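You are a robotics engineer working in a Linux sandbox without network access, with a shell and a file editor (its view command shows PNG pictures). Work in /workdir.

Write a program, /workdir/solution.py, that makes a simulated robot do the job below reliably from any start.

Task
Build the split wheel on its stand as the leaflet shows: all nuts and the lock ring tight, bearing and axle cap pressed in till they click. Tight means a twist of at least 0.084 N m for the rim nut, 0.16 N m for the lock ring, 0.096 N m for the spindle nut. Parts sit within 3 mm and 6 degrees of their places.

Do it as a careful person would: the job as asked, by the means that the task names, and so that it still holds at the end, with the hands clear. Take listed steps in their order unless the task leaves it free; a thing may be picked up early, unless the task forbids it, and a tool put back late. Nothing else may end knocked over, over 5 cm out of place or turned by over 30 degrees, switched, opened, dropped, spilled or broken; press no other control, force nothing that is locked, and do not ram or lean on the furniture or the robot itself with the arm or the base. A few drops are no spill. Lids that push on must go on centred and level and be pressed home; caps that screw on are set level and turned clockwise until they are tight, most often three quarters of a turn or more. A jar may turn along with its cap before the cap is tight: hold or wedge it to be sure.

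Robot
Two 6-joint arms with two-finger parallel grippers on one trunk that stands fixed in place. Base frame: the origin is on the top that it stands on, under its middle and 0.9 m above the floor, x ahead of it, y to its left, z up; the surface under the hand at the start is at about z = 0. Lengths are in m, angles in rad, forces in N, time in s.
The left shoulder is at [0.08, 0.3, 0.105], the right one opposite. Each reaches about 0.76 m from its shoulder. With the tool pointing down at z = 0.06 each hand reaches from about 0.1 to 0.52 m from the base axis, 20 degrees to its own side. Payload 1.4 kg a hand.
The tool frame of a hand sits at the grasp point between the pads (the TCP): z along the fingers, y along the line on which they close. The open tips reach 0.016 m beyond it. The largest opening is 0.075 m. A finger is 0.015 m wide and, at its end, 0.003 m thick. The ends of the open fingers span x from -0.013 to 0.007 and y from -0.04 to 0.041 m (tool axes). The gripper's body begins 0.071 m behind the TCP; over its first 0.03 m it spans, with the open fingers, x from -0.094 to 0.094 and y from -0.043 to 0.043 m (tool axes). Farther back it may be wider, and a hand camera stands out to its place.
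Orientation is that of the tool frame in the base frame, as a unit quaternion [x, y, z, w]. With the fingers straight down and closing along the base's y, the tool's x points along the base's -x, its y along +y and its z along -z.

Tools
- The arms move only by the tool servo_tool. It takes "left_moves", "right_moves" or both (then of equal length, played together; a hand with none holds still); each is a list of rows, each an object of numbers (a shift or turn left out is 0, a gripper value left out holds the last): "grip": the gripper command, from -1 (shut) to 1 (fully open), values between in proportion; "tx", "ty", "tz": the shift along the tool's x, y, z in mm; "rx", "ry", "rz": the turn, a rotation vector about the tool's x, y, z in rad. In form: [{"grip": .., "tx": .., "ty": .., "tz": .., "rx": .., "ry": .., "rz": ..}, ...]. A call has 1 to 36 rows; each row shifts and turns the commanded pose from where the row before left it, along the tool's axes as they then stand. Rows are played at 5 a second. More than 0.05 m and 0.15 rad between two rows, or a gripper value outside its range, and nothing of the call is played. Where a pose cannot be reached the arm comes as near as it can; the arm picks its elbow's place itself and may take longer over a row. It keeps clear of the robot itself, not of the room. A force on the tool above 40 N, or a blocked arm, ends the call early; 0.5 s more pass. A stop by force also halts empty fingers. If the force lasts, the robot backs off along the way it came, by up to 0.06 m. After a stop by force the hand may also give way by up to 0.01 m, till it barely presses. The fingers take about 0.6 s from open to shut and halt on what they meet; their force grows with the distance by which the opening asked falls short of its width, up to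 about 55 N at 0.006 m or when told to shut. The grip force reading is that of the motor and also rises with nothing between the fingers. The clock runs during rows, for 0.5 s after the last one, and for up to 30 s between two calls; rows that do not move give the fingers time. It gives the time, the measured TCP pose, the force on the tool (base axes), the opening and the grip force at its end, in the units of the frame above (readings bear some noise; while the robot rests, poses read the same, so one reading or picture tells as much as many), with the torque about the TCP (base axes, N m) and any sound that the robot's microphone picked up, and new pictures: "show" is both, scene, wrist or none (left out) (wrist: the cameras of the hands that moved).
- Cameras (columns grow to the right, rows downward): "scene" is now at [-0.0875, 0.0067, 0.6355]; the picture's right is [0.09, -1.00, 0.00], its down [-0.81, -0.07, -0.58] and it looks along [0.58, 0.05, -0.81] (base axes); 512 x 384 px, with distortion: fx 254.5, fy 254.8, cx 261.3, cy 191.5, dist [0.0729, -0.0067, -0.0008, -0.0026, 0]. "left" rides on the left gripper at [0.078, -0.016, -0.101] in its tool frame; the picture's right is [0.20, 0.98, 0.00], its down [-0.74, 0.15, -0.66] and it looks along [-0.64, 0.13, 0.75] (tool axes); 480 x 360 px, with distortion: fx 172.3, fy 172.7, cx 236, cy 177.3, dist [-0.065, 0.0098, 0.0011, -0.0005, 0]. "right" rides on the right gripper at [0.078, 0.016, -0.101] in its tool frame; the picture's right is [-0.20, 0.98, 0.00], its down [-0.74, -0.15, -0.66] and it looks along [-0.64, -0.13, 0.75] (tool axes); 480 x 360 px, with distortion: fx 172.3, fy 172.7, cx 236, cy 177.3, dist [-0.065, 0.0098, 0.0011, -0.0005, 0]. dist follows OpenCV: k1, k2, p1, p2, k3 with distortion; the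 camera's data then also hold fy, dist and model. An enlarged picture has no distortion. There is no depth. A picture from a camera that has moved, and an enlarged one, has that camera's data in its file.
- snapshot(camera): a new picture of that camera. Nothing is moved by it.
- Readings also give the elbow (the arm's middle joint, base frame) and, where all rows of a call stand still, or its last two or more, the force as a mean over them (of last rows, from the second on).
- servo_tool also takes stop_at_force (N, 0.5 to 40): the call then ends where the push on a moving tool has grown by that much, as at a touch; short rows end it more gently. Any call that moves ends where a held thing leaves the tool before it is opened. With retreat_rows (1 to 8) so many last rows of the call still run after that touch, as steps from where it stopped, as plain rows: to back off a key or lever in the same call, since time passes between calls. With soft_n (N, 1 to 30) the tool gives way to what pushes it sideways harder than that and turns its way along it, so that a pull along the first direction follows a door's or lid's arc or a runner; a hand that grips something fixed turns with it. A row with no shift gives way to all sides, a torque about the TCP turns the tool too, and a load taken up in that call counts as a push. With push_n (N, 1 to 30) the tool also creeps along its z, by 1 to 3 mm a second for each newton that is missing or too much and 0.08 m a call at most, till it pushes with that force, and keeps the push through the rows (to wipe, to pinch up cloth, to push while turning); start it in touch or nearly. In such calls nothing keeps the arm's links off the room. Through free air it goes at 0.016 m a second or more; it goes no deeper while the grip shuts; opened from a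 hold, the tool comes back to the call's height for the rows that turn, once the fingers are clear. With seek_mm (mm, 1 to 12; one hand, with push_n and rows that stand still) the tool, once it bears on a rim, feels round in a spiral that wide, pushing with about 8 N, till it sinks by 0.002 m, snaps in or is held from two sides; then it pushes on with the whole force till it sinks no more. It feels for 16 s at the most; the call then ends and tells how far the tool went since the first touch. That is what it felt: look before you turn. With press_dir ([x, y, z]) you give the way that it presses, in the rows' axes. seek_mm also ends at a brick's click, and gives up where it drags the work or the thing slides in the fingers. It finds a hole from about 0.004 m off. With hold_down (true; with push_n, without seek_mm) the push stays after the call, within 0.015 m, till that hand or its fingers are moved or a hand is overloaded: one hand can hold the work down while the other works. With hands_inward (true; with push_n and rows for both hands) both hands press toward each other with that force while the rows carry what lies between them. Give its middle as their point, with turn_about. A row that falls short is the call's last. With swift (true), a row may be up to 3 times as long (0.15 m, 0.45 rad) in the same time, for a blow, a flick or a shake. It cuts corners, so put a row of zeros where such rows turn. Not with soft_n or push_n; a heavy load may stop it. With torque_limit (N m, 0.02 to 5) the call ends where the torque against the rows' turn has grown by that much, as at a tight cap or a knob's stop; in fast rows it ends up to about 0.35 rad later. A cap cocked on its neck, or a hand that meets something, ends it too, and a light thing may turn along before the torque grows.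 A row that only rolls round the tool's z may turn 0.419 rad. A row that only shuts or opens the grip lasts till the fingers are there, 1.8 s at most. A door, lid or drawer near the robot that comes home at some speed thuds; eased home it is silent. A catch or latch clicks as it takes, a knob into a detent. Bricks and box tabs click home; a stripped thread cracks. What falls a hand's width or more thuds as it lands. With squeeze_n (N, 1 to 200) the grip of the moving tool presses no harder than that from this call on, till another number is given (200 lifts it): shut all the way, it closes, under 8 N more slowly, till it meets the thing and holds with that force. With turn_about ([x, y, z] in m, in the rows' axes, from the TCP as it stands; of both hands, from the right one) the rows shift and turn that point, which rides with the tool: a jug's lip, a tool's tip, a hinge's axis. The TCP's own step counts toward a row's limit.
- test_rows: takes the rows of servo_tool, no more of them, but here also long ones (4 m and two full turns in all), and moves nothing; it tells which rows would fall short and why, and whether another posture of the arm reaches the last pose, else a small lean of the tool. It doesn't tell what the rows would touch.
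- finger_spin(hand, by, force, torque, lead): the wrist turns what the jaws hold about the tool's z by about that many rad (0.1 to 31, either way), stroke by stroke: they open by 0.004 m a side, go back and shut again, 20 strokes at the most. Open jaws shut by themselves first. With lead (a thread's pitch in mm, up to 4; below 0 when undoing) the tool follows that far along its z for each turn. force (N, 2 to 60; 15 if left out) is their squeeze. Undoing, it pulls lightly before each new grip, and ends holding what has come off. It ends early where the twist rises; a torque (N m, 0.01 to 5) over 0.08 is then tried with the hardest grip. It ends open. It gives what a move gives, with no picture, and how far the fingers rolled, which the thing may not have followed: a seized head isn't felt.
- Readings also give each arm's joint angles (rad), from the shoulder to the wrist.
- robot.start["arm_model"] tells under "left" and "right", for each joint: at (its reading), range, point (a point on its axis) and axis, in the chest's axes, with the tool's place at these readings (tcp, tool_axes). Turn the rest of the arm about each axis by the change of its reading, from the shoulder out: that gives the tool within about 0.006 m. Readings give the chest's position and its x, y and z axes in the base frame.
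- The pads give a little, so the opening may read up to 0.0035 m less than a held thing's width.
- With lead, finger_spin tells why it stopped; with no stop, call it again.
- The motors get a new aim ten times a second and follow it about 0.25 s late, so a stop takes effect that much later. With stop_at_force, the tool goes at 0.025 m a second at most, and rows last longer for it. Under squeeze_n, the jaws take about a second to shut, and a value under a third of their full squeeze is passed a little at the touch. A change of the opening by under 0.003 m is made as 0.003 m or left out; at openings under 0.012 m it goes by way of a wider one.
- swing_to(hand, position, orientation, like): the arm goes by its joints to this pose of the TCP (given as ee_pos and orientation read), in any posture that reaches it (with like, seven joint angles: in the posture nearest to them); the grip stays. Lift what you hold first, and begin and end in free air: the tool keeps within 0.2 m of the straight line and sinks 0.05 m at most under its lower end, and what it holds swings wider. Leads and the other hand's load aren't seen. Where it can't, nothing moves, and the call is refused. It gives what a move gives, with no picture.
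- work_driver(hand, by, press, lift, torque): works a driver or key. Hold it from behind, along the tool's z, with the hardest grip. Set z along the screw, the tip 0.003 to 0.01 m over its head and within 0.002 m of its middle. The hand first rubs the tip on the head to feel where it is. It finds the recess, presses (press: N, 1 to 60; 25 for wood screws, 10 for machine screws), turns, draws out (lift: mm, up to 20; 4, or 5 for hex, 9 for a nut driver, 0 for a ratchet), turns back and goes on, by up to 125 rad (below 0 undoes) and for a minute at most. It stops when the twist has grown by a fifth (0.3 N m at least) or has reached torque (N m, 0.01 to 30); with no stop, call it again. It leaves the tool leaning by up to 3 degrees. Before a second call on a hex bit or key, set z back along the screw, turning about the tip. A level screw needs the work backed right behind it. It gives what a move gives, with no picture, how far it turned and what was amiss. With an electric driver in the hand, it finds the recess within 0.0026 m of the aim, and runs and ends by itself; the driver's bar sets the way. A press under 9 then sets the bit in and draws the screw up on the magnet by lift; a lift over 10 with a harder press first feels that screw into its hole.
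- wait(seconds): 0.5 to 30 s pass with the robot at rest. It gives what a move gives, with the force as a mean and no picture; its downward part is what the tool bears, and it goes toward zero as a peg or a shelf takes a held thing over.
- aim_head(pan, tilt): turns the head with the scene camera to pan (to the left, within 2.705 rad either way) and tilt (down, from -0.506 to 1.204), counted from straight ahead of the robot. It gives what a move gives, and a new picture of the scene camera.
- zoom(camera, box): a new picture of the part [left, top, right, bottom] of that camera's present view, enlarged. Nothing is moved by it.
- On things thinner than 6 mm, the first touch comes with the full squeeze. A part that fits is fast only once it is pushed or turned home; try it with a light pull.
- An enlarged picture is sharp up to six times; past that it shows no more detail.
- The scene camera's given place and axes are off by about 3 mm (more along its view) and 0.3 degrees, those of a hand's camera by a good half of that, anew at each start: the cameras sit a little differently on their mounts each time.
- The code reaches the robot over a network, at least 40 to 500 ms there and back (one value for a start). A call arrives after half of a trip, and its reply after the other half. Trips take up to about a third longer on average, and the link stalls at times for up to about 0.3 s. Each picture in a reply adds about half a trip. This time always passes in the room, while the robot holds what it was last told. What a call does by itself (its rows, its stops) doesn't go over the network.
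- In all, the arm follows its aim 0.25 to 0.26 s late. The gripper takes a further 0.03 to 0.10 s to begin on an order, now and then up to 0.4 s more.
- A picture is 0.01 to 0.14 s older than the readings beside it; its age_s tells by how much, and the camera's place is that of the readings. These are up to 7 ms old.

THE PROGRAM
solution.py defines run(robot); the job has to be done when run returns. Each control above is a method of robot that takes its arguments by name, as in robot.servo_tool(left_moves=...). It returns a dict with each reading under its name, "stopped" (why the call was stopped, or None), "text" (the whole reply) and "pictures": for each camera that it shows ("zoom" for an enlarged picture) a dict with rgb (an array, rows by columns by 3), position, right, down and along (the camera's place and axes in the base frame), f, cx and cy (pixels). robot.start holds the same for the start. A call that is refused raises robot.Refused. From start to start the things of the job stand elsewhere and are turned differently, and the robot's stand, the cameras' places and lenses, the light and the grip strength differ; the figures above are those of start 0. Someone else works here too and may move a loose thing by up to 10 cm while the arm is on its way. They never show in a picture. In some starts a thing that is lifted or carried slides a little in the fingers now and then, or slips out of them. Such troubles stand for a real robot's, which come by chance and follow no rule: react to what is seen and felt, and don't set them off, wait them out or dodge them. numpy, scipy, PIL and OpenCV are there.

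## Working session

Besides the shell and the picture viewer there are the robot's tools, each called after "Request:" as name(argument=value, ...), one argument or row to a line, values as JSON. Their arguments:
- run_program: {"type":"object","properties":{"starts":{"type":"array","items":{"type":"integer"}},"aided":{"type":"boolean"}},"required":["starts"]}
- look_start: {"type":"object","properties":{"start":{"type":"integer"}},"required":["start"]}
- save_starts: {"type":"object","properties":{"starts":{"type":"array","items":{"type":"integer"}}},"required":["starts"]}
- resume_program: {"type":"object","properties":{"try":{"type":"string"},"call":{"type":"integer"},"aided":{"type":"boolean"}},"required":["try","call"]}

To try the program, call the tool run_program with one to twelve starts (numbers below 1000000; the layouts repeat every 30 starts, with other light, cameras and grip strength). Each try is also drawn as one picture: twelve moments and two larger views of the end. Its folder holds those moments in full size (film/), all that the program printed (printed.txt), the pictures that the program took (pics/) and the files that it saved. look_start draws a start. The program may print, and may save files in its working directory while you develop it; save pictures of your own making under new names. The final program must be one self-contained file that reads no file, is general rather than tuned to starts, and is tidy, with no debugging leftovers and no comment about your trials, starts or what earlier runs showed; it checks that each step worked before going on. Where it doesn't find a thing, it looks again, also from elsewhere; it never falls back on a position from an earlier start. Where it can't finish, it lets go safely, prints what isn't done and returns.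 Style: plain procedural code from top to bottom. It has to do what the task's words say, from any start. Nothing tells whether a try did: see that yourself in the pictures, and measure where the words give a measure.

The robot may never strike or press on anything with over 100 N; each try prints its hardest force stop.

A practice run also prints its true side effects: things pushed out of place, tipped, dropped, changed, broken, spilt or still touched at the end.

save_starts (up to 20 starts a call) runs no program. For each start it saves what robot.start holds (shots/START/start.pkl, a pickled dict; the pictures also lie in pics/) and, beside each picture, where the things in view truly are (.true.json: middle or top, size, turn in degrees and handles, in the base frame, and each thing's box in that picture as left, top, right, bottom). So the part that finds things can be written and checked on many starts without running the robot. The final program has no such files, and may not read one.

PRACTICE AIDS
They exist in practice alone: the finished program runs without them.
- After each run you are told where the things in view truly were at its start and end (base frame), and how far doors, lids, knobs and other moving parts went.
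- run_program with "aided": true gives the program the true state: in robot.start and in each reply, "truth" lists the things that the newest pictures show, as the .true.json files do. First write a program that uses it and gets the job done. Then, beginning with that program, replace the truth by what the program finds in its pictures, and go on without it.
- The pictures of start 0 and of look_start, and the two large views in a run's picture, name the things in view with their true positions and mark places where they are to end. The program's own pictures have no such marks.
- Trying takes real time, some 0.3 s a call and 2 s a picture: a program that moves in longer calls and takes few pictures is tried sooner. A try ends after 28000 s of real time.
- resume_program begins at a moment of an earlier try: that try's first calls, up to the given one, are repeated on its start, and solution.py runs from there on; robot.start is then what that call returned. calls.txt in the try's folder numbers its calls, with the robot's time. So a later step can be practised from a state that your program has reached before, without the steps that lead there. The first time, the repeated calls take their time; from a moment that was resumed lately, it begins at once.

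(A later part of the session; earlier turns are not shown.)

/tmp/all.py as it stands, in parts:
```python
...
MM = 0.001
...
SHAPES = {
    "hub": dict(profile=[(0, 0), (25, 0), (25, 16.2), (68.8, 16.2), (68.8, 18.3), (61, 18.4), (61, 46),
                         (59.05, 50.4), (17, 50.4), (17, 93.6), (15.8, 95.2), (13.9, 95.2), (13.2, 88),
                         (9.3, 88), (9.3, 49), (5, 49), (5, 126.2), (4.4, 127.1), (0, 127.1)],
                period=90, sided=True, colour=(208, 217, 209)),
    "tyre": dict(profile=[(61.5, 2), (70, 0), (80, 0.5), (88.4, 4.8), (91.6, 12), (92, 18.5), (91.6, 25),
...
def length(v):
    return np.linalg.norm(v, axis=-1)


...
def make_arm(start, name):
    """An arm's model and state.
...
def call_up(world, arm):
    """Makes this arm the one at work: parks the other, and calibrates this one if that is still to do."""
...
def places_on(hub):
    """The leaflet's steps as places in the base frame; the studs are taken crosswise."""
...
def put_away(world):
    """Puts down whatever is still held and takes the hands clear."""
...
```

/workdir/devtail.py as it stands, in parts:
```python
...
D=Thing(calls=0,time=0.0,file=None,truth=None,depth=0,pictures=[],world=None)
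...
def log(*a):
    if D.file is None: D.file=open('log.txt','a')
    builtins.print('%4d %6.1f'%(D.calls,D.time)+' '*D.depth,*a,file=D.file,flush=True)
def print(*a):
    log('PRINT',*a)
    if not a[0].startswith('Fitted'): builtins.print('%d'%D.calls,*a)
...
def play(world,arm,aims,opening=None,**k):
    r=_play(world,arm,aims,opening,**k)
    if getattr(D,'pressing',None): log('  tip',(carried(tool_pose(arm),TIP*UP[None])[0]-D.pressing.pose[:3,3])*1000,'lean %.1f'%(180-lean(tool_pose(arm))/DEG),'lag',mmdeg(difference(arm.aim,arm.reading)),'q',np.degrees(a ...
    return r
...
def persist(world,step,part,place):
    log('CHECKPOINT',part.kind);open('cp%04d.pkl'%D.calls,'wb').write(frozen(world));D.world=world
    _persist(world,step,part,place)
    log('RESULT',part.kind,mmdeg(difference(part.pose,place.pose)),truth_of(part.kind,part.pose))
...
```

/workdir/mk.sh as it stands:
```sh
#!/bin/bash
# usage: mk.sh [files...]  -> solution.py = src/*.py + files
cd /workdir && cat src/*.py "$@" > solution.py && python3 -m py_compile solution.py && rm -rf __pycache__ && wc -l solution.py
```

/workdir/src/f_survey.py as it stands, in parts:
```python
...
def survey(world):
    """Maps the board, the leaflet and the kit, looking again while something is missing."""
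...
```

```bash
cd /workdir && cat src/i_fasten.py src/j_main.py; cat exp3.py; cat exp4.py; cat an.py
```

```text
# ---------------------------------------------------------------- screwing and pressing

def swing(world, arm, start, place, angle, pace, opening=None, **options):
    """Turns the tool from a true pose about the place's axis, following the thread if the fingers are shut.

    With an opening, the fingers first get time to go there. Returns why that ended early, or None.
    """
    angles = np.linspace(0, angle, int(abs(angle) / pace) + 2)[1:]
    if opening is not None:
        angles = np.r_[np.zeros(2 if opening else 4), angles]
    sink = place.pitch / (2 * np.pi) * (not opening)
    targets = turned_about(place.pose[:3, 3], angles[:, None] * UP, angles[:, None] * sink * UP) @ start
    q, room = joints_for(arm, np.array([nudged(T, -arm.play) for T in targets]))
    for k in np.flatnonzero(room < 0.015):
        q[k] = joints_to(arm, targets[k])
    return play(world, arm, aims_for(arm, q), opening, swift=pace > 0.145, **options)


def turn_left(T, strokes):
    """How far the tool still has to turn from this pose to the stroke's end."""
    return wrapped(heading(T) - strokes.last - np.pi / 2) + np.pi / 2


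def tighten(world, arm, place, strokes):
    """Turns the nut on in small steps with the hardest grip, for as long as it resists. Returns whether it is tight."""
    start, step = tool_pose(arm), 5 * DEG
    for angle in np.arange(0, turn_left(start, strokes) + YAW_STEP - step / 2, step):
        if arm.twist >= place.twist or (angle > step and arm.twist < place.twist / 3):
            break
        swing(world, arm, turned_about(place.pose[:3, 3], [-angle * UP])[0] @ start, place, -step, 0.06, squeeze_n=200)
    return arm.twist >= place.twist


def turn_stroke(world, arm, place, strokes, start, near):
    """Shuts the fingers on the nut and turns it through a stroke. Returns whether it got tight.

    Near its seat it is first tried with a short turn, and then turned slowly. A light grip on the flats
    slips before it can strip a thread.
    """
    if near:
        swing(world, arm, start, place, -7 * DEG, 0.07, 0, squeeze_n=200)
        if arm.twist > place.twist / 3 and tighten(world, arm, place, strokes):
            return True
        start = tool_pose(arm)
    stop = swing(world, arm, start, place, -turn_left(start, strokes), 0.14 if near else 0.35, None if near else 0,
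                 torque_limit=place.twist / 2, squeeze_n=30 if period_of(place.kind) == 60 * DEG else 200)
    return bool(stop or arm.twist > place.twist / 2) and tighten(world, arm, place, strokes)


def screw_down(world, nut, place):
    """Turns a nut home stroke by stroke, till it is tight on its seat."""
    strokes, opening, period = plan_strokes(world, nut, place), opening_for(nut.kind, 12), period_of(nut.kind)
    arm, doubt, tight = strokes.arm, spread(0.15, 1.5, 0.3, 8), False

    def put_on_thread(turn):
        height = nut.pose[2, 3] + turn * place.pitch / (2 * np.pi)
        nut.pose = pose(np.r_[place.pose[:2, 3], height], (heading(nut.pose) + turn) * UP)

    def first_pose():
        yaw = strokes.first + wrapped(heading(nut.pose) - strokes.first + period / 4, period) - period / 4
        return stroke_pose(place, height_over(nut.pose, place), yaw, strokes.pitch)

    def is_near():
        return height_over(nut.pose, place) < place.pitch / 2 + 1.3 * MM

    put_on_thread(0)
    approach(world, arm, raised(first_pose(), place.rise - place.rest + 3 * MM), place.pose, opening)
    for stroke in range(32):
        if stroke % 4 == 0 or is_near() or not is_at(arm, first_pose(), (2, 2.5, 1.3)):
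            home_in(world, arm, nut, doubt, first_pose, (2, 2.5, 1.3))
        before = turn_left(tool_pose(arm), strokes)
        tight = turn_stroke(world, arm, place, strokes, first_pose(), is_near())
        if arm.width < (GRASPS[nut.kind]["across"] - 4) * MM:
            raise Setback("the fingers lost their hold on it")
        left = turn_left(tool_pose(arm), strokes)
        put_on_thread(left - before)
        if tight:
            break
        start = stroke_pose(place, height_over(nut.pose, place), strokes.last + left, strokes.pitch)
        swing(world, arm, start, place, turn_left(first_pose(), strokes) - left, 0.42, opening)
        trim(arm)
    move(world, arm, tool_pose(arm), opening=opening)
    trim(arm)
    withdraw(world, arm)
    look(world, arm, nut, doubt)
    if not tight or height_over(nut.pose, place) > 2.5 * MM:
        raise Setback("it binds before it is home" if tight else "it does not get tight")


def press_home(world, part, place):
    """Presses on the part with the fingertips, harder and harder, till it clicks.

    The joints are soft: each is commanded as far beyond its place as its share of a straight push takes.
    """
    if world.clicks > place.clicks:
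        return
    (arm, offset), doubt = plan_press(world, part, place), spread(0.3, 1, 0.5)
    over_spindle = max((place.pose[2, 3] + place.rise) - top_of(part, place)[2], 8 * MM)

    def above(height):
        return pose(top_of(part, place) + height * UP) @ offset

    approach(world, arm, above(over_spindle), place.pose, place.press)
    if over_spindle > 10 * MM:
        home_in(world, arm, part, doubt, lambda: above(over_spindle), (1.5, 1.5, 2))
    home_in(world, arm, part, doubt, lambda: above(4 * MM), (0.9, 0.9, 2))
    trim(arm)
    move(world, arm, above(-1.5 * MM), 2 * MM)
    q, level = joints_to(arm, above(-1.5 * MM)), tool_pose(arm)[2, 3]
    chain, tool = links(arm, q)
    per_newton = -joint_effects(arm, chain, tool @ pose(TIP * UP))[0, :, 2] / STIFFNESS
    for force in range(6, 70, 6):
        stop = play(world, arm, aims_for(arm, q + np.outer(np.linspace(force - 4, force, 3), per_newton)))
        if stop or world.clicks > place.clicks or tool_pose(arm)[2, 3] < level - 12 * MM:
            break
    if not stop:
        follow(world, arm, aims_for(arm, q + np.outer(np.arange(force - 4, -6, -4), per_newton)))
    withdraw(world, arm)
    trim(arm)
    look(world, arm, part, doubt)
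    if world.clicks == place.clicks and height_over(part.pose, place) > 0.4 * place.rest:
        raise Setback("it did not click")


# ---------------------------------------------------------------- the job

def places_on(hub):
    """The leaflet's steps as places in the base frame; the studs are taken crosswise."""
    places = []
    for step in STEPS:
        mm = {key: step.get(key, 0) * MM for key in ("seat", "rest", "drop", "pitch", "press")}
        top = (73.3 if step.get("studs") else 127) * MM
        for x, y in [STUDS[k] for k in (0, 2, 1, 3)] if step.get("studs") else [(0, 0)]:
            places.append(Thing(
                kind=step["kind"], pose=hub @ pose((x * MM, y * MM, mm["seat"])), rise=top + 6 * MM - mm["seat"],
                gates=[gate * MM - mm["seat"] for gate in step["gates"]], twist=step.get("twist"),
                period=period_of(step["kind"]) if step["kind"] == "outer rim" else YAW_STEP,
                first_turn=60 * DEG * ("pitch" in step), pressed="press" in step, clicks=0, tries=0, **mm))
    return places


def back_off(world, arm):
    """Gets the hand clear after a setback, opening it first unless it holds a part."""
    try:
        if not arm.held:
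            play(world, arm, [arm.aim], min(max(arm.width + 8 * MM, 25 * MM), OPENING))
        withdraw(world, arm)
        trim(arm)
    except Setback as setback:
        print(f"The {arm.name} hand could not back off: {setback}.")


def shift(world, part):
    """Lifts a part, however it lies, and stands it on a free spot."""
    plan = plan_lift(world, part)
    if plan is None:
        part.state = "lost"
        raise Setback("it can't be reached")
    take(world, part, plan)
    set_down(world, plan.arm)


def fit_step(world, part, place):
    """Does the next thing that brings the part nearer to being fitted. Returns whether it now is."""
    if part.state == "loose" and sits(part, place):
        part.state = "placed"
    elif part.state == "loose":
        plan = plan_carry(world, part, place) if lean(part.pose) < 30 * DEG else None
        if plan:
            take(world, part, plan)
        else:
            shift(world, part)
        place.tries = 0
    elif part.state == "held" and place.tries < 2:
        place.tries += 1
        deliver(world, world.arm, place)
    elif part.state == "held":
        set_down(world, world.arm)
    else:
        if world.arm.parked:
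            look_from_afar(world, world.arm, place.pose[:3, 3])
        see(world, world.arm, part, doubt_of(part, 0.5, 3, 1, 3))
        if not sits(part, place):
            part.state = "loose"
            raise Setback("it has not gone down to its place")
        if place.pitch:
            screw_down(world, part, place)
        if place.pressed:
            press_home(world, part, place)
        return True
    return False


def clear_step(world, part, place):
    """Does the next thing that gets the part out of the tyre's way. Returns whether it now is."""
    if part.state == "held":
        set_down(world, world.arm)
    elif in_the_way(world, part):
        shift(world, part)
    else:
        return True
    return False


def in_the_way(world, part):
    """Whether the part would be out of the fingers' reach under the tyre's bulge."""
    return length((part.pose - world.hub.pose)[:2, 3]) - radius_of(part.kind) < radius_of("tyre") + 8 * MM


def persist(world, step, part, place):
    """Repeats a step till it is finished, recovering from setbacks and looking for the part when it is lost."""
    troubles = []
    for attempt in range(30):
        try:
            if part.state == "lost" and not locate(world, part, place):
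                break
            if step(world, part, place):
                return
        except Setback as setback:
            print(f"Trouble with the {part.kind}: {setback}.")
            back_off(world, world.arm)
            troubles.append(str(setback))
            if troubles.count(str(setback)) > 5:
                break
    raise Setback(f"the {part.kind} " + ("is nowhere to be seen" if part.state == "lost" else "could not be fitted"))


def put_away(world):
    """Puts down whatever is still held and takes the hands clear."""
    for arm in sorted(world.arms, key=lambda arm: arm.parked):
        for attempt in range(3):
            try:
                if arm.held:
                    set_down(world, arm)
                park(world, arm)
            except Setback as setback:
                print(f"Trouble with the {arm.name} hand: {setback}.")
                back_off(world, arm)


def run(robot):
    todo = places_on(np.eye(4))
    kinds = ["hub"] + sorted((place.kind for place in todo), key=list(SHAPES).index)
    world = Thing(robot=robot, arms=[make_arm(robot.start, name) for name in ("left", "right")],
                  parts=[Thing(kind=kind, pose=None, state="lost", searches=0) for kind in kinds],
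                  boxes=[], scene_error=np.eye(4), scene_gain=1.0, clicks=0)
    world.hub, world.arm = world.parts[0], world.arms[0]
    try:
        survey(world)
        todo = places_on(world.hub.pose)
        call_up(world, min(world.arms, key=lambda arm: length(arm.points[0] - world.hub.pose[:3, 3])))
        for part in [part for part in world.parts if part.state == "loose" and in_the_way(world, part)]:
            persist(world, clear_step, part, next(place for place in todo if place.kind == part.kind))
        while todo:
            todo[0].clicks = world.clicks
            spares = [part for part in world.parts if part.kind == todo[0].kind and part.state != "placed"]
            persist(world, fit_step, min(spares, key=lambda part: part.state == "lost"), todo[0])
            print(f"Fitted: {todo.pop(0).kind}.")
    except Setback as setback:
        print(f"Stopped, since {setback}. Not done: {', '.join(place.kind for place in todo)}.")
    put_away(world)


# ---- batch A: partial jobs
_deliver=deliver
def deliver(world,arm,place):
    if 'nut' not in place.kind: return _deliver(world,arm,place)
    travel(world,arm,raised(plan_goal(world,arm,place),place.rise)@inverse(arm.grip))
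    line_up(world,arm,place,place.gates[0]+3.5*MM,0.7*MM)
    sink_to(world,arm,place,place.gates[0]-7*MM,3.7*MM)
    h=(held_pose(arm)-place.pose)[2,3]
    if h>place.gates[0]-0.7*MM:
        move(world,arm,held_target(arm,place,place.gates[0]+9*MM)@inverse(arm.grip));raise Setback('dev: on top')
    if h<place.gates[0]-3.7*MM: sink_to(world,arm,place,1*MM,12*MM)
    place.rest=(held_pose(arm)-place.pose)[2,3];log('REST',place.rest*1000)
    swing(world,arm,raised(tool_pose(arm),-1.5*MM),place,-place.first_turn,0.14,torque_limit=place.twist)
    log(held_off(world,arm,place))
    let_go(world,arm,'placed',held_target(arm,place,place.rest))
def fumble(world,part,spot,tilt):
    plan=plan_lift(world,part);take(world,part,plan);arm=plan.arm
    if spot is None: spot=free_spots(world,part.kind)[0][0]
    rests=np.array([pose(spot+(25*MM+radius_of(part.kind)*np.sin(tilt*DEG))*UP,yaw*UP)@pose(turn=tilt*DEG*inverse(arm.grip)[:3,1]*-1) for yaw in YAWS])
    costs=pose_costs(world,arm,rests@inverse(arm.grip),10*MM,arm.width+.012,[]);log('FUMBLE',part.kind,costs.min())
    travel(world,arm,rests[np.argmin(costs)]@inverse(arm.grip))
    part.pose,part.state=held_pose(arm),'lost';arm.held=None
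    play(world,arm,[arm.aim],arm.width+.012);back_off(world,arm)
def regain_step(world,part,place):
    if part.state=='held':
        set_down(world,world.arm);return getattr(part,'regained',False)
    plan=plan_carry(world,part,place) if lean(part.pose)<30*DEG else None
    take(world,part,plan) if plan else shift(world,part)
    part.regained=bool(plan);return False
JOBS={0:'R w0 n0 w1 n1!',1:'R w2 n2 w3 n3',2:'S T B G W N C',3:'T B G W N! C',4:'R D O L',5:'Y R w0 w1 w2 w3',
 6:'fn0:55 rn0 fT:40 T',7:'R fw0:10 w0 fW:10 rW',8:'fC:55 rC fG:55 rG fB:30 rB',9:'R fD:10 D fO:5 O',10:'right R D T B',11:'R gw0:5 w0 gn0:50 rn0'}
KINDS=dict(Y='tyre',R='outer rim',w='rim washer',n='rim nut',D='disc spacer',O='brake rotor',L='lock ring',T='spacer tube',B='hub bearing',G='axle spacer',W='wide washer',N='spindle nut',S='spindle nut',C='axle cap')
def _run(robot):
    kinds=["hub"]+sorted((p.kind for p in places_on(np.eye(4))),key=list(SHAPES).index)
    world=Thing(robot=robot,arms=[make_arm(robot.start,n) for n in("left","right")],parts=[Thing(kind=k,pose=None,state="lost",searches=0) for k in kinds],boxes=[],scene_error=np.eye(4),scene_gain=1.0,clicks=0)
    world.hub,world.arm=world.parts[0],world.arms[0]
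    survey(world);places=places_on(world.hub.pose);jobs=JOBS[D.start].split();mine={}
    if jobs[0]=='right': world.arms=world.arms[1:];jobs.pop(0)
    call_up(world,world.arms[0])
    for job in jobs:
        if D.time>LIMIT: break
        log('JOB',job);name,_,tilt=job.rstrip('!').partition(':');mode=name[0] if name[0] in 'fgr' else '';name=name[len(mode):]
        kind=KINDS[name[0]];place=[p for p in places if p.kind==kind][int(name[1:] or 0)]
        part=mine.setdefault(name,[p for p in world.parts if p.kind==kind and p.state!='placed'][0])
        if job.endswith('!'): place.twist=0.9
        try:
            if name=='S': persist(world,clear_step,part,place)
            elif mode in('f','g'): fumble(world,part,None if mode=='f' else world.hub.pose[:3,3]+[-.048,0,.059],float(tilt))
            else: persist(world,regain_step if mode else fit_step,part,place)
        except Setback as e:
            print('Job %s failed: %s'%(job,e))
            if world.arm.held: break
    put_away(world)
LIMIT=430
_ask=ask
class Late(Exception): pass
def ask(world,control,**k):
    if D.time>LIMIT+90: raise Late()
    return _ask(world,control,**k)


import pickle
def run(robot):
    arm=make_arm(robot.start,'left');out=[]
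    rng=np.random.default_rng(1)
    for n in range(330):
        bearing=rng.choice([0,0,-45,-80,-110,50])*DEG;z=rng.uniform(.02,.24);pitch=rng.choice([-25,-10,0,10,20,28,35,42])*DEG;roll=rng.choice([0,0,0,40,-40,90,-90,115,-115])*DEG
        if abs(roll)>1 and abs(pitch)>0.4: pitch=0.2
        Ts=np.array([pointing_down(arm.points[0]*[1,1,0]+[r*np.cos(bearing),r*np.sin(bearing),z],bearing+roll,pitch) for r in np.arange(.33,.04,-.01)])
        q,room=joints_for(arm,Ts);Ts,q=Ts[room>0.01],q[room>0.01]
        if not len(q): continue
        rows=[]
        for a,b in zip([arm.aim]+list(Ts),Ts):
            s=difference(inverse(a)@b,np.eye(4))/[MM,MM,MM,1,1,1];rows.append(dict(zip(("tx","ty","tz","rx","ry","rz"),s.tolist())))
        try: text=robot.test_rows(left_moves=rows)['text']
        except robot.Refused as e: text='REFUSED %s'%e
        out.append((bearing,z,pitch,roll,Ts,q,text))
        if n<3: print(text[:700])
    pickle.dump((out,arm),open('rows.pkl','wb'))
"""summary of a dev run: an.py RUN [starts]"""
import sys,glob,re
run=sys.argv[1];pat=sys.argv[2] if len(sys.argv)>2 else ''
for d in sorted(glob.glob(f'runs/{run}_start*'),key=lambda s:int(s.split('start')[1])):
    if pat and d.split('start')[1] not in pat.split(','): continue
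    L=open(d+'/log.txt').read().split('\n');print('==',d)
    t0=0;c=dict();out=[]
    for l in L:
        m=re.match(r'\s*(\d+)\s+([\d.]+)\s+(.*)',l)
        if not m: continue
        n,t,x=int(m[1]),float(m[2]),m[3]
        if x.startswith('CHECKPOINT'): t0=t;n0=n;c={};notes=[];
        if not t0: continue
        for key,tag in(('FEEL_ROUND','feel'),('LINE_UP','lu'),('TURN_STROKE','str'),('HOME_IN','hi'),('TIGHTEN','tig'),('LOOK_FROM','far'),('LOCATE','loc'),('look','look'),('SHIFT','shift')):
            if x.startswith(key): c[tag]=c.get(tag,0)+1
        if 'MOVED' in x: c['mv']=c.get('mv',0)+1
        if 'UNPLACED' in x: c['unpl']=c.get('unpl',0)+1
        if x.startswith('=plan_carry') and '-> plan' in x: p=x.split('-> plan ')[1].split();notes.append('%s%s/%s'%(p[0][0],p[4],p[2]))
        if x.startswith('PRINT') and 'Fitted' not in x: notes.append('[%d %s]'%(n,x.split(': ')[-1][:28]))
        if x.startswith('>') and 'stopped' in x and 'torque grew' not in x: notes.append('{%d %s}'%(n,x.split('stopped')[1][:70]))
        if x.startswith('>') and 'out of reach' in x: notes.append('{%d reach}'%n)
        if x.startswith('>') and 'heard' in x: notes.append('{%d %s}'%(n,x.split('heard')[1][:20]))
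        if x.startswith('RESULT') or x.startswith('PRINT Stopped') or x.startswith('PRINT Job'):
            print('%4d %4.0f %-12s %3.0fs'%(n0,t0,x[7:].split(' [')[0][:12],t-t0),' '.join('%s%d'%kv for kv in c.items()),' '.join(notes))
```

```bash
cd /workdir && cat > exp5.py <<'EOF'


# ---- batch B: partial jobs; 'x!' = the fingers open during the first lift, 'x^' = half way to the wheel
LATE='S Y R D O L T B G W N C'
JOBS={0:LATE,1:LATE,2:LATE,3:LATE,4:LATE,5:LATE,6:'S Y R w2 w3 n2 n3 w0 w1 n0 n1',7:'S Y R w0 w1 w2 w3 n0 n1 n2 n3',
 8:'S! Y! R! D! O! L! T! B!',9:'S Y T! B! G! W! N! C!',10:'S Y R w0! w1! w2! w3! n0! n1!',11:'S Y R w0^ D^ T^ B^ G^ W^'}
KINDS=dict(Y='tyre',R='outer rim',w='rim washer',n='rim nut',D='disc spacer',O='brake rotor',L='lock ring',T='spacer tube',B='hub bearing',G='axle spacer',W='wide washer',N='spindle nut',S='spindle nut',C='axle cap')
D.drop=''
_follow=follow
def follow(world,arm,aims,opening=None):
    if arm.held and D.drop:
        rise=[a[2,3]-arm.aim[2,3] for a in aims];k=None
        if D.drop=='!' and rise[-1]>20*MM: k=int(np.argmax(np.array(rise)>20*MM))+1
        if D.drop=='^' and length((aims[-1]-arm.aim)[:2,3])>40*MM: k=len(aims)//2
        if k:
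            D.drop='';log('DROP',arm.held.kind);_follow(world,arm,aims[:k]);part=arm.held;arm.held=None
            play(world,arm,[arm.aim],arm.width+.009);arm.held=part
            play(world,arm,[arm.aim]*2+list(aims[k:k+2]),0)
            return
    _follow(world,arm,aims,opening)
def _run(robot):
    kinds=["hub"]+sorted((p.kind for p in places_on(np.eye(4))),key=list(SHAPES).index)
    world=Thing(robot=robot,arms=[make_arm(robot.start,n) for n in("left","right")],parts=[Thing(kind=k,pose=None,state="lost",searches=0) for k in kinds],boxes=[],scene_error=np.eye(4),scene_gain=1.0,clicks=0)
    world.hub,world.arm=world.parts[0],world.arms[0]
    survey(world);places=places_on(world.hub.pose);jobs=JOBS[D.start].split()
    call_up(world,world.arms[0])
    for job in jobs:
        if D.time>LIMIT: break
        log('JOB',job);name=job.rstrip('!^');D.drop=job[len(name):]
        kind=KINDS[name[0]];place=[p for p in places if p.kind==kind][int(name[1:] or 0)];place.clicks=world.clicks
        spares=[p for p in world.parts if p.kind==kind and p.state!='placed']
        part=spares[-1 if D.start==6 else 0]
        try: persist(world,clear_step if name=='S' else fit_step,part,place)
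        except Setback as e:
            print('Job %s failed: %s'%(job,e))
            if world.arm.held: break
    put_away(world)
LIMIT=700
_ask=ask
class Late(Exception): pass
def ask(world,control,**k):
    if D.time>LIMIT+70: raise Late()
    return _ask(world,control,**k)
EOF
./mk.sh devtail.py exp5.py && cat mock.py | head -60 && python3 an.py 013 0
```

```text
2257 solution.py
"""offline smoke test: ideal arm, logged survey, no hand vision. usage: mock.py START [code]"""
import sys,os,pickle,time
import numpy as np
src=open('/workdir/solution.py').read()
G={'__name__':'sol'};exec(compile(src,'/workdir/solution.py','exec'),G);globals().update({k:v for k,v in G.items() if not k.startswith('__') and k!='print'})
S=int(sys.argv[1]);os.makedirs('/tmp/mock%d'%S,exist_ok=True);os.chdir('/tmp/mock%d'%S);open('log.txt','w').close()
start=pickle.load(open('/workdir/shots/%d/start.pkl'%S,'rb'))
lens,tiles,_=pickle.load(open('/workdir/runs/010_start%d/survey.pkl'%(S%12),'rb'))
M=Thing(near=None,turned=0.0,world=None)
class Robot:
    Refused=RuntimeError
    def __init__(s):
        s.start=start;s.arms={n:make_arm(start,n) for n in('left','right')};s.t=0;s.state=dict(start)
    def reply(s,text='',stopped=None,**k): return dict(s.state,time=s.t,stopped=stopped,text=text,**k)
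    def servo_tool(s,**k):
        text='';stopped=None
        for n,a in s.arms.items():
            rows=k.get(n+'_moves')
            if not rows: continue
            assert 1<=len(rows)<=36
            twist=0
            for r in rows:
                t=np.array([r.get(x,0) for x in('tx','ty','tz')])*MM;w=np.array([r.get(x,0) for x in('rx','ry','rz')]);m=3 if k.get('swift') else 1
                assert np.linalg.norm(t)<=0.05*m and np.linalg.norm(w)<=0.15*m,(t,w)
                a.aim=a.aim@pose(t,w)
                if 'grip' in r: a.width=(r['grip']+1)/2*OPENING
                if a.width==0 and M.near and M.near.state=='placed' and 'nut' in M.near.kind+'nut'*('lock' in M.near.kind):
                    M.near.mock=getattr(M.near,'mock',0)+w[2]
                    lim={'rim nut':36,'spindle nut':38.5,'lock ring':22}[M.near.kind]
                    if M.near.mock>lim: twist=(M.near.mock-lim)*2
                    if 'torque_limit' in k and twist>k['torque_limit']: stopped='torque';break
            q,room=joints_for(a,a.aim)
            if room[0]<-0.005: G['log']('MOCK out of reach',room,a.aim[:3,3])
            s.t+=0.8+0.2*len(rows);q7=np.zeros(7);q7[JOINTS]=q[0]
            w=a.width
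            if w==0 and M.near: w=(GRASPS[M.near.kind]['across']-1.5)*MM
            if M.near and M.near.state=='placed' and M.near.kind in('hub bearing','axle cap') and a.aim[2,3]<M.near.pose[2,3]+height_of(M.near.kind)+7*MM: text='heard: snap'
            s.state.update({n+'_ee_pos':a.aim[:3,3].tolist(),n+'_orientation':Rotation.from_matrix(a.aim[:3,:3]).as_quat().tolist(),n+'_joint angles':q7.tolist(),n+'_grip_width':w,n+'_torque':[0,0,twist]})
        return s.reply(text,stopped)
    def aim_head(s,**k): s.tiles=iter(tiles*2);return s.reply(pictures=dict(scene=lens))
    def wait(s,**k): return s.reply()
    def zoom(s,**k): s.t+=.3;return dict(pictures={'zoom':next(s.tiles)},text='')
def look(world,arm,part=None,doubt=None,about=None,least=100):
    if part: M.near=part
    world.robot._r.t+=0.8;G['D'].calls+=1
    tool=viewer_at(modelled_tool(arm),tool_doubt(arm,arm.q),arm);tool.left=spread(.3,.5,.1,.1);learn_tool(arm,tool,0)
    cam=tool_pose(arm)@arm.mount;pts=[] if about is None else [about]
    if part: pts.append(box_about(part.pose,radius_of(part.kind)+.014,height_of(part.kind)))
    if arm.held: pts.append(box_about(held_pose(arm),radius_of(arm.held.kind)+.004,height_of(arm.held.kind)))
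    b=zoom_box(arm.lens,cam,np.vstack(pts),least);k=480/(b[2]-b[0])
    v=Thing(pose=cam,f=arm.lens['f']*k,centre=(np.array([arm.lens['cx'],arm.lens['cy']])-b[:2])*k,rgb=np.zeros((360,480,0)))
    fits=[fit_of(p.kind,p.pose,p.doubt) for p in standing(world)];trace_edges(v,viewer_at(tool_pose(arm),spread(),arm),fits,[])
    mine=[f for f,p in zip(fits,standing(world)) if p is part]
    G['log']('look n=%d'%sum(f.count for f in fits),'part %s n=%d shown %.2f'%(part.kind,mine[0].count,mine[0].shown) if mine else '')
    return Thing(seen=bool(part),placed=True)
G['look']=look;G['colour_gain']=lambda w,v,o,f=colour_gain:f(w,v,o) if hasattr(v,'rgb') else o;G['calibrate_mount']=lambda w,a:True
if len(sys.argv)>2: exec(sys.argv[2],G)
t=time.time();r=Robot();G['run'](r);print('sim time',r.t,'cpu',time.time()-t)
== runs/013_start0
  18   30 spindle nut   28s shift1 look6 hi1 
  34   58 tyre          31s look10 hi1 lu2 l0/1.5
  55   88 outer rim     44s far1 look15 hi1 lu3 l28/2.2
  85  133 rim washer    30s look9 hi1 lu1 l0/0.9
 105  162 rim washer    28s look8 hi1 lu1 l0/0.9
 123  191 rim washer    29s look8 hi1 lu1 l0/1.2
 141  219 rim washer    29s look8 hi1 lu1 l0/1.0
 159  248 rim nut      152s look22 loc1 hi8 mv1 unpl1 lu1 feel1 str12 tig1 l10/2.5 [161 it is not where it was.] l28/4.2
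 232  400 topped, sinc 115s look12 loc5 hi3 l35/4.6 [234 it is not where it was.] l10/2.5 [241 it is not where it was.] l10/2.5 [259 it is not where it was.] l10/2.5 [276 it is not where it was.] l10/2.5 [292 it is not where it was.] l10/2.6 [299 it is not where it was.] [301 rim nut, rim nut, rim nut, d]
```

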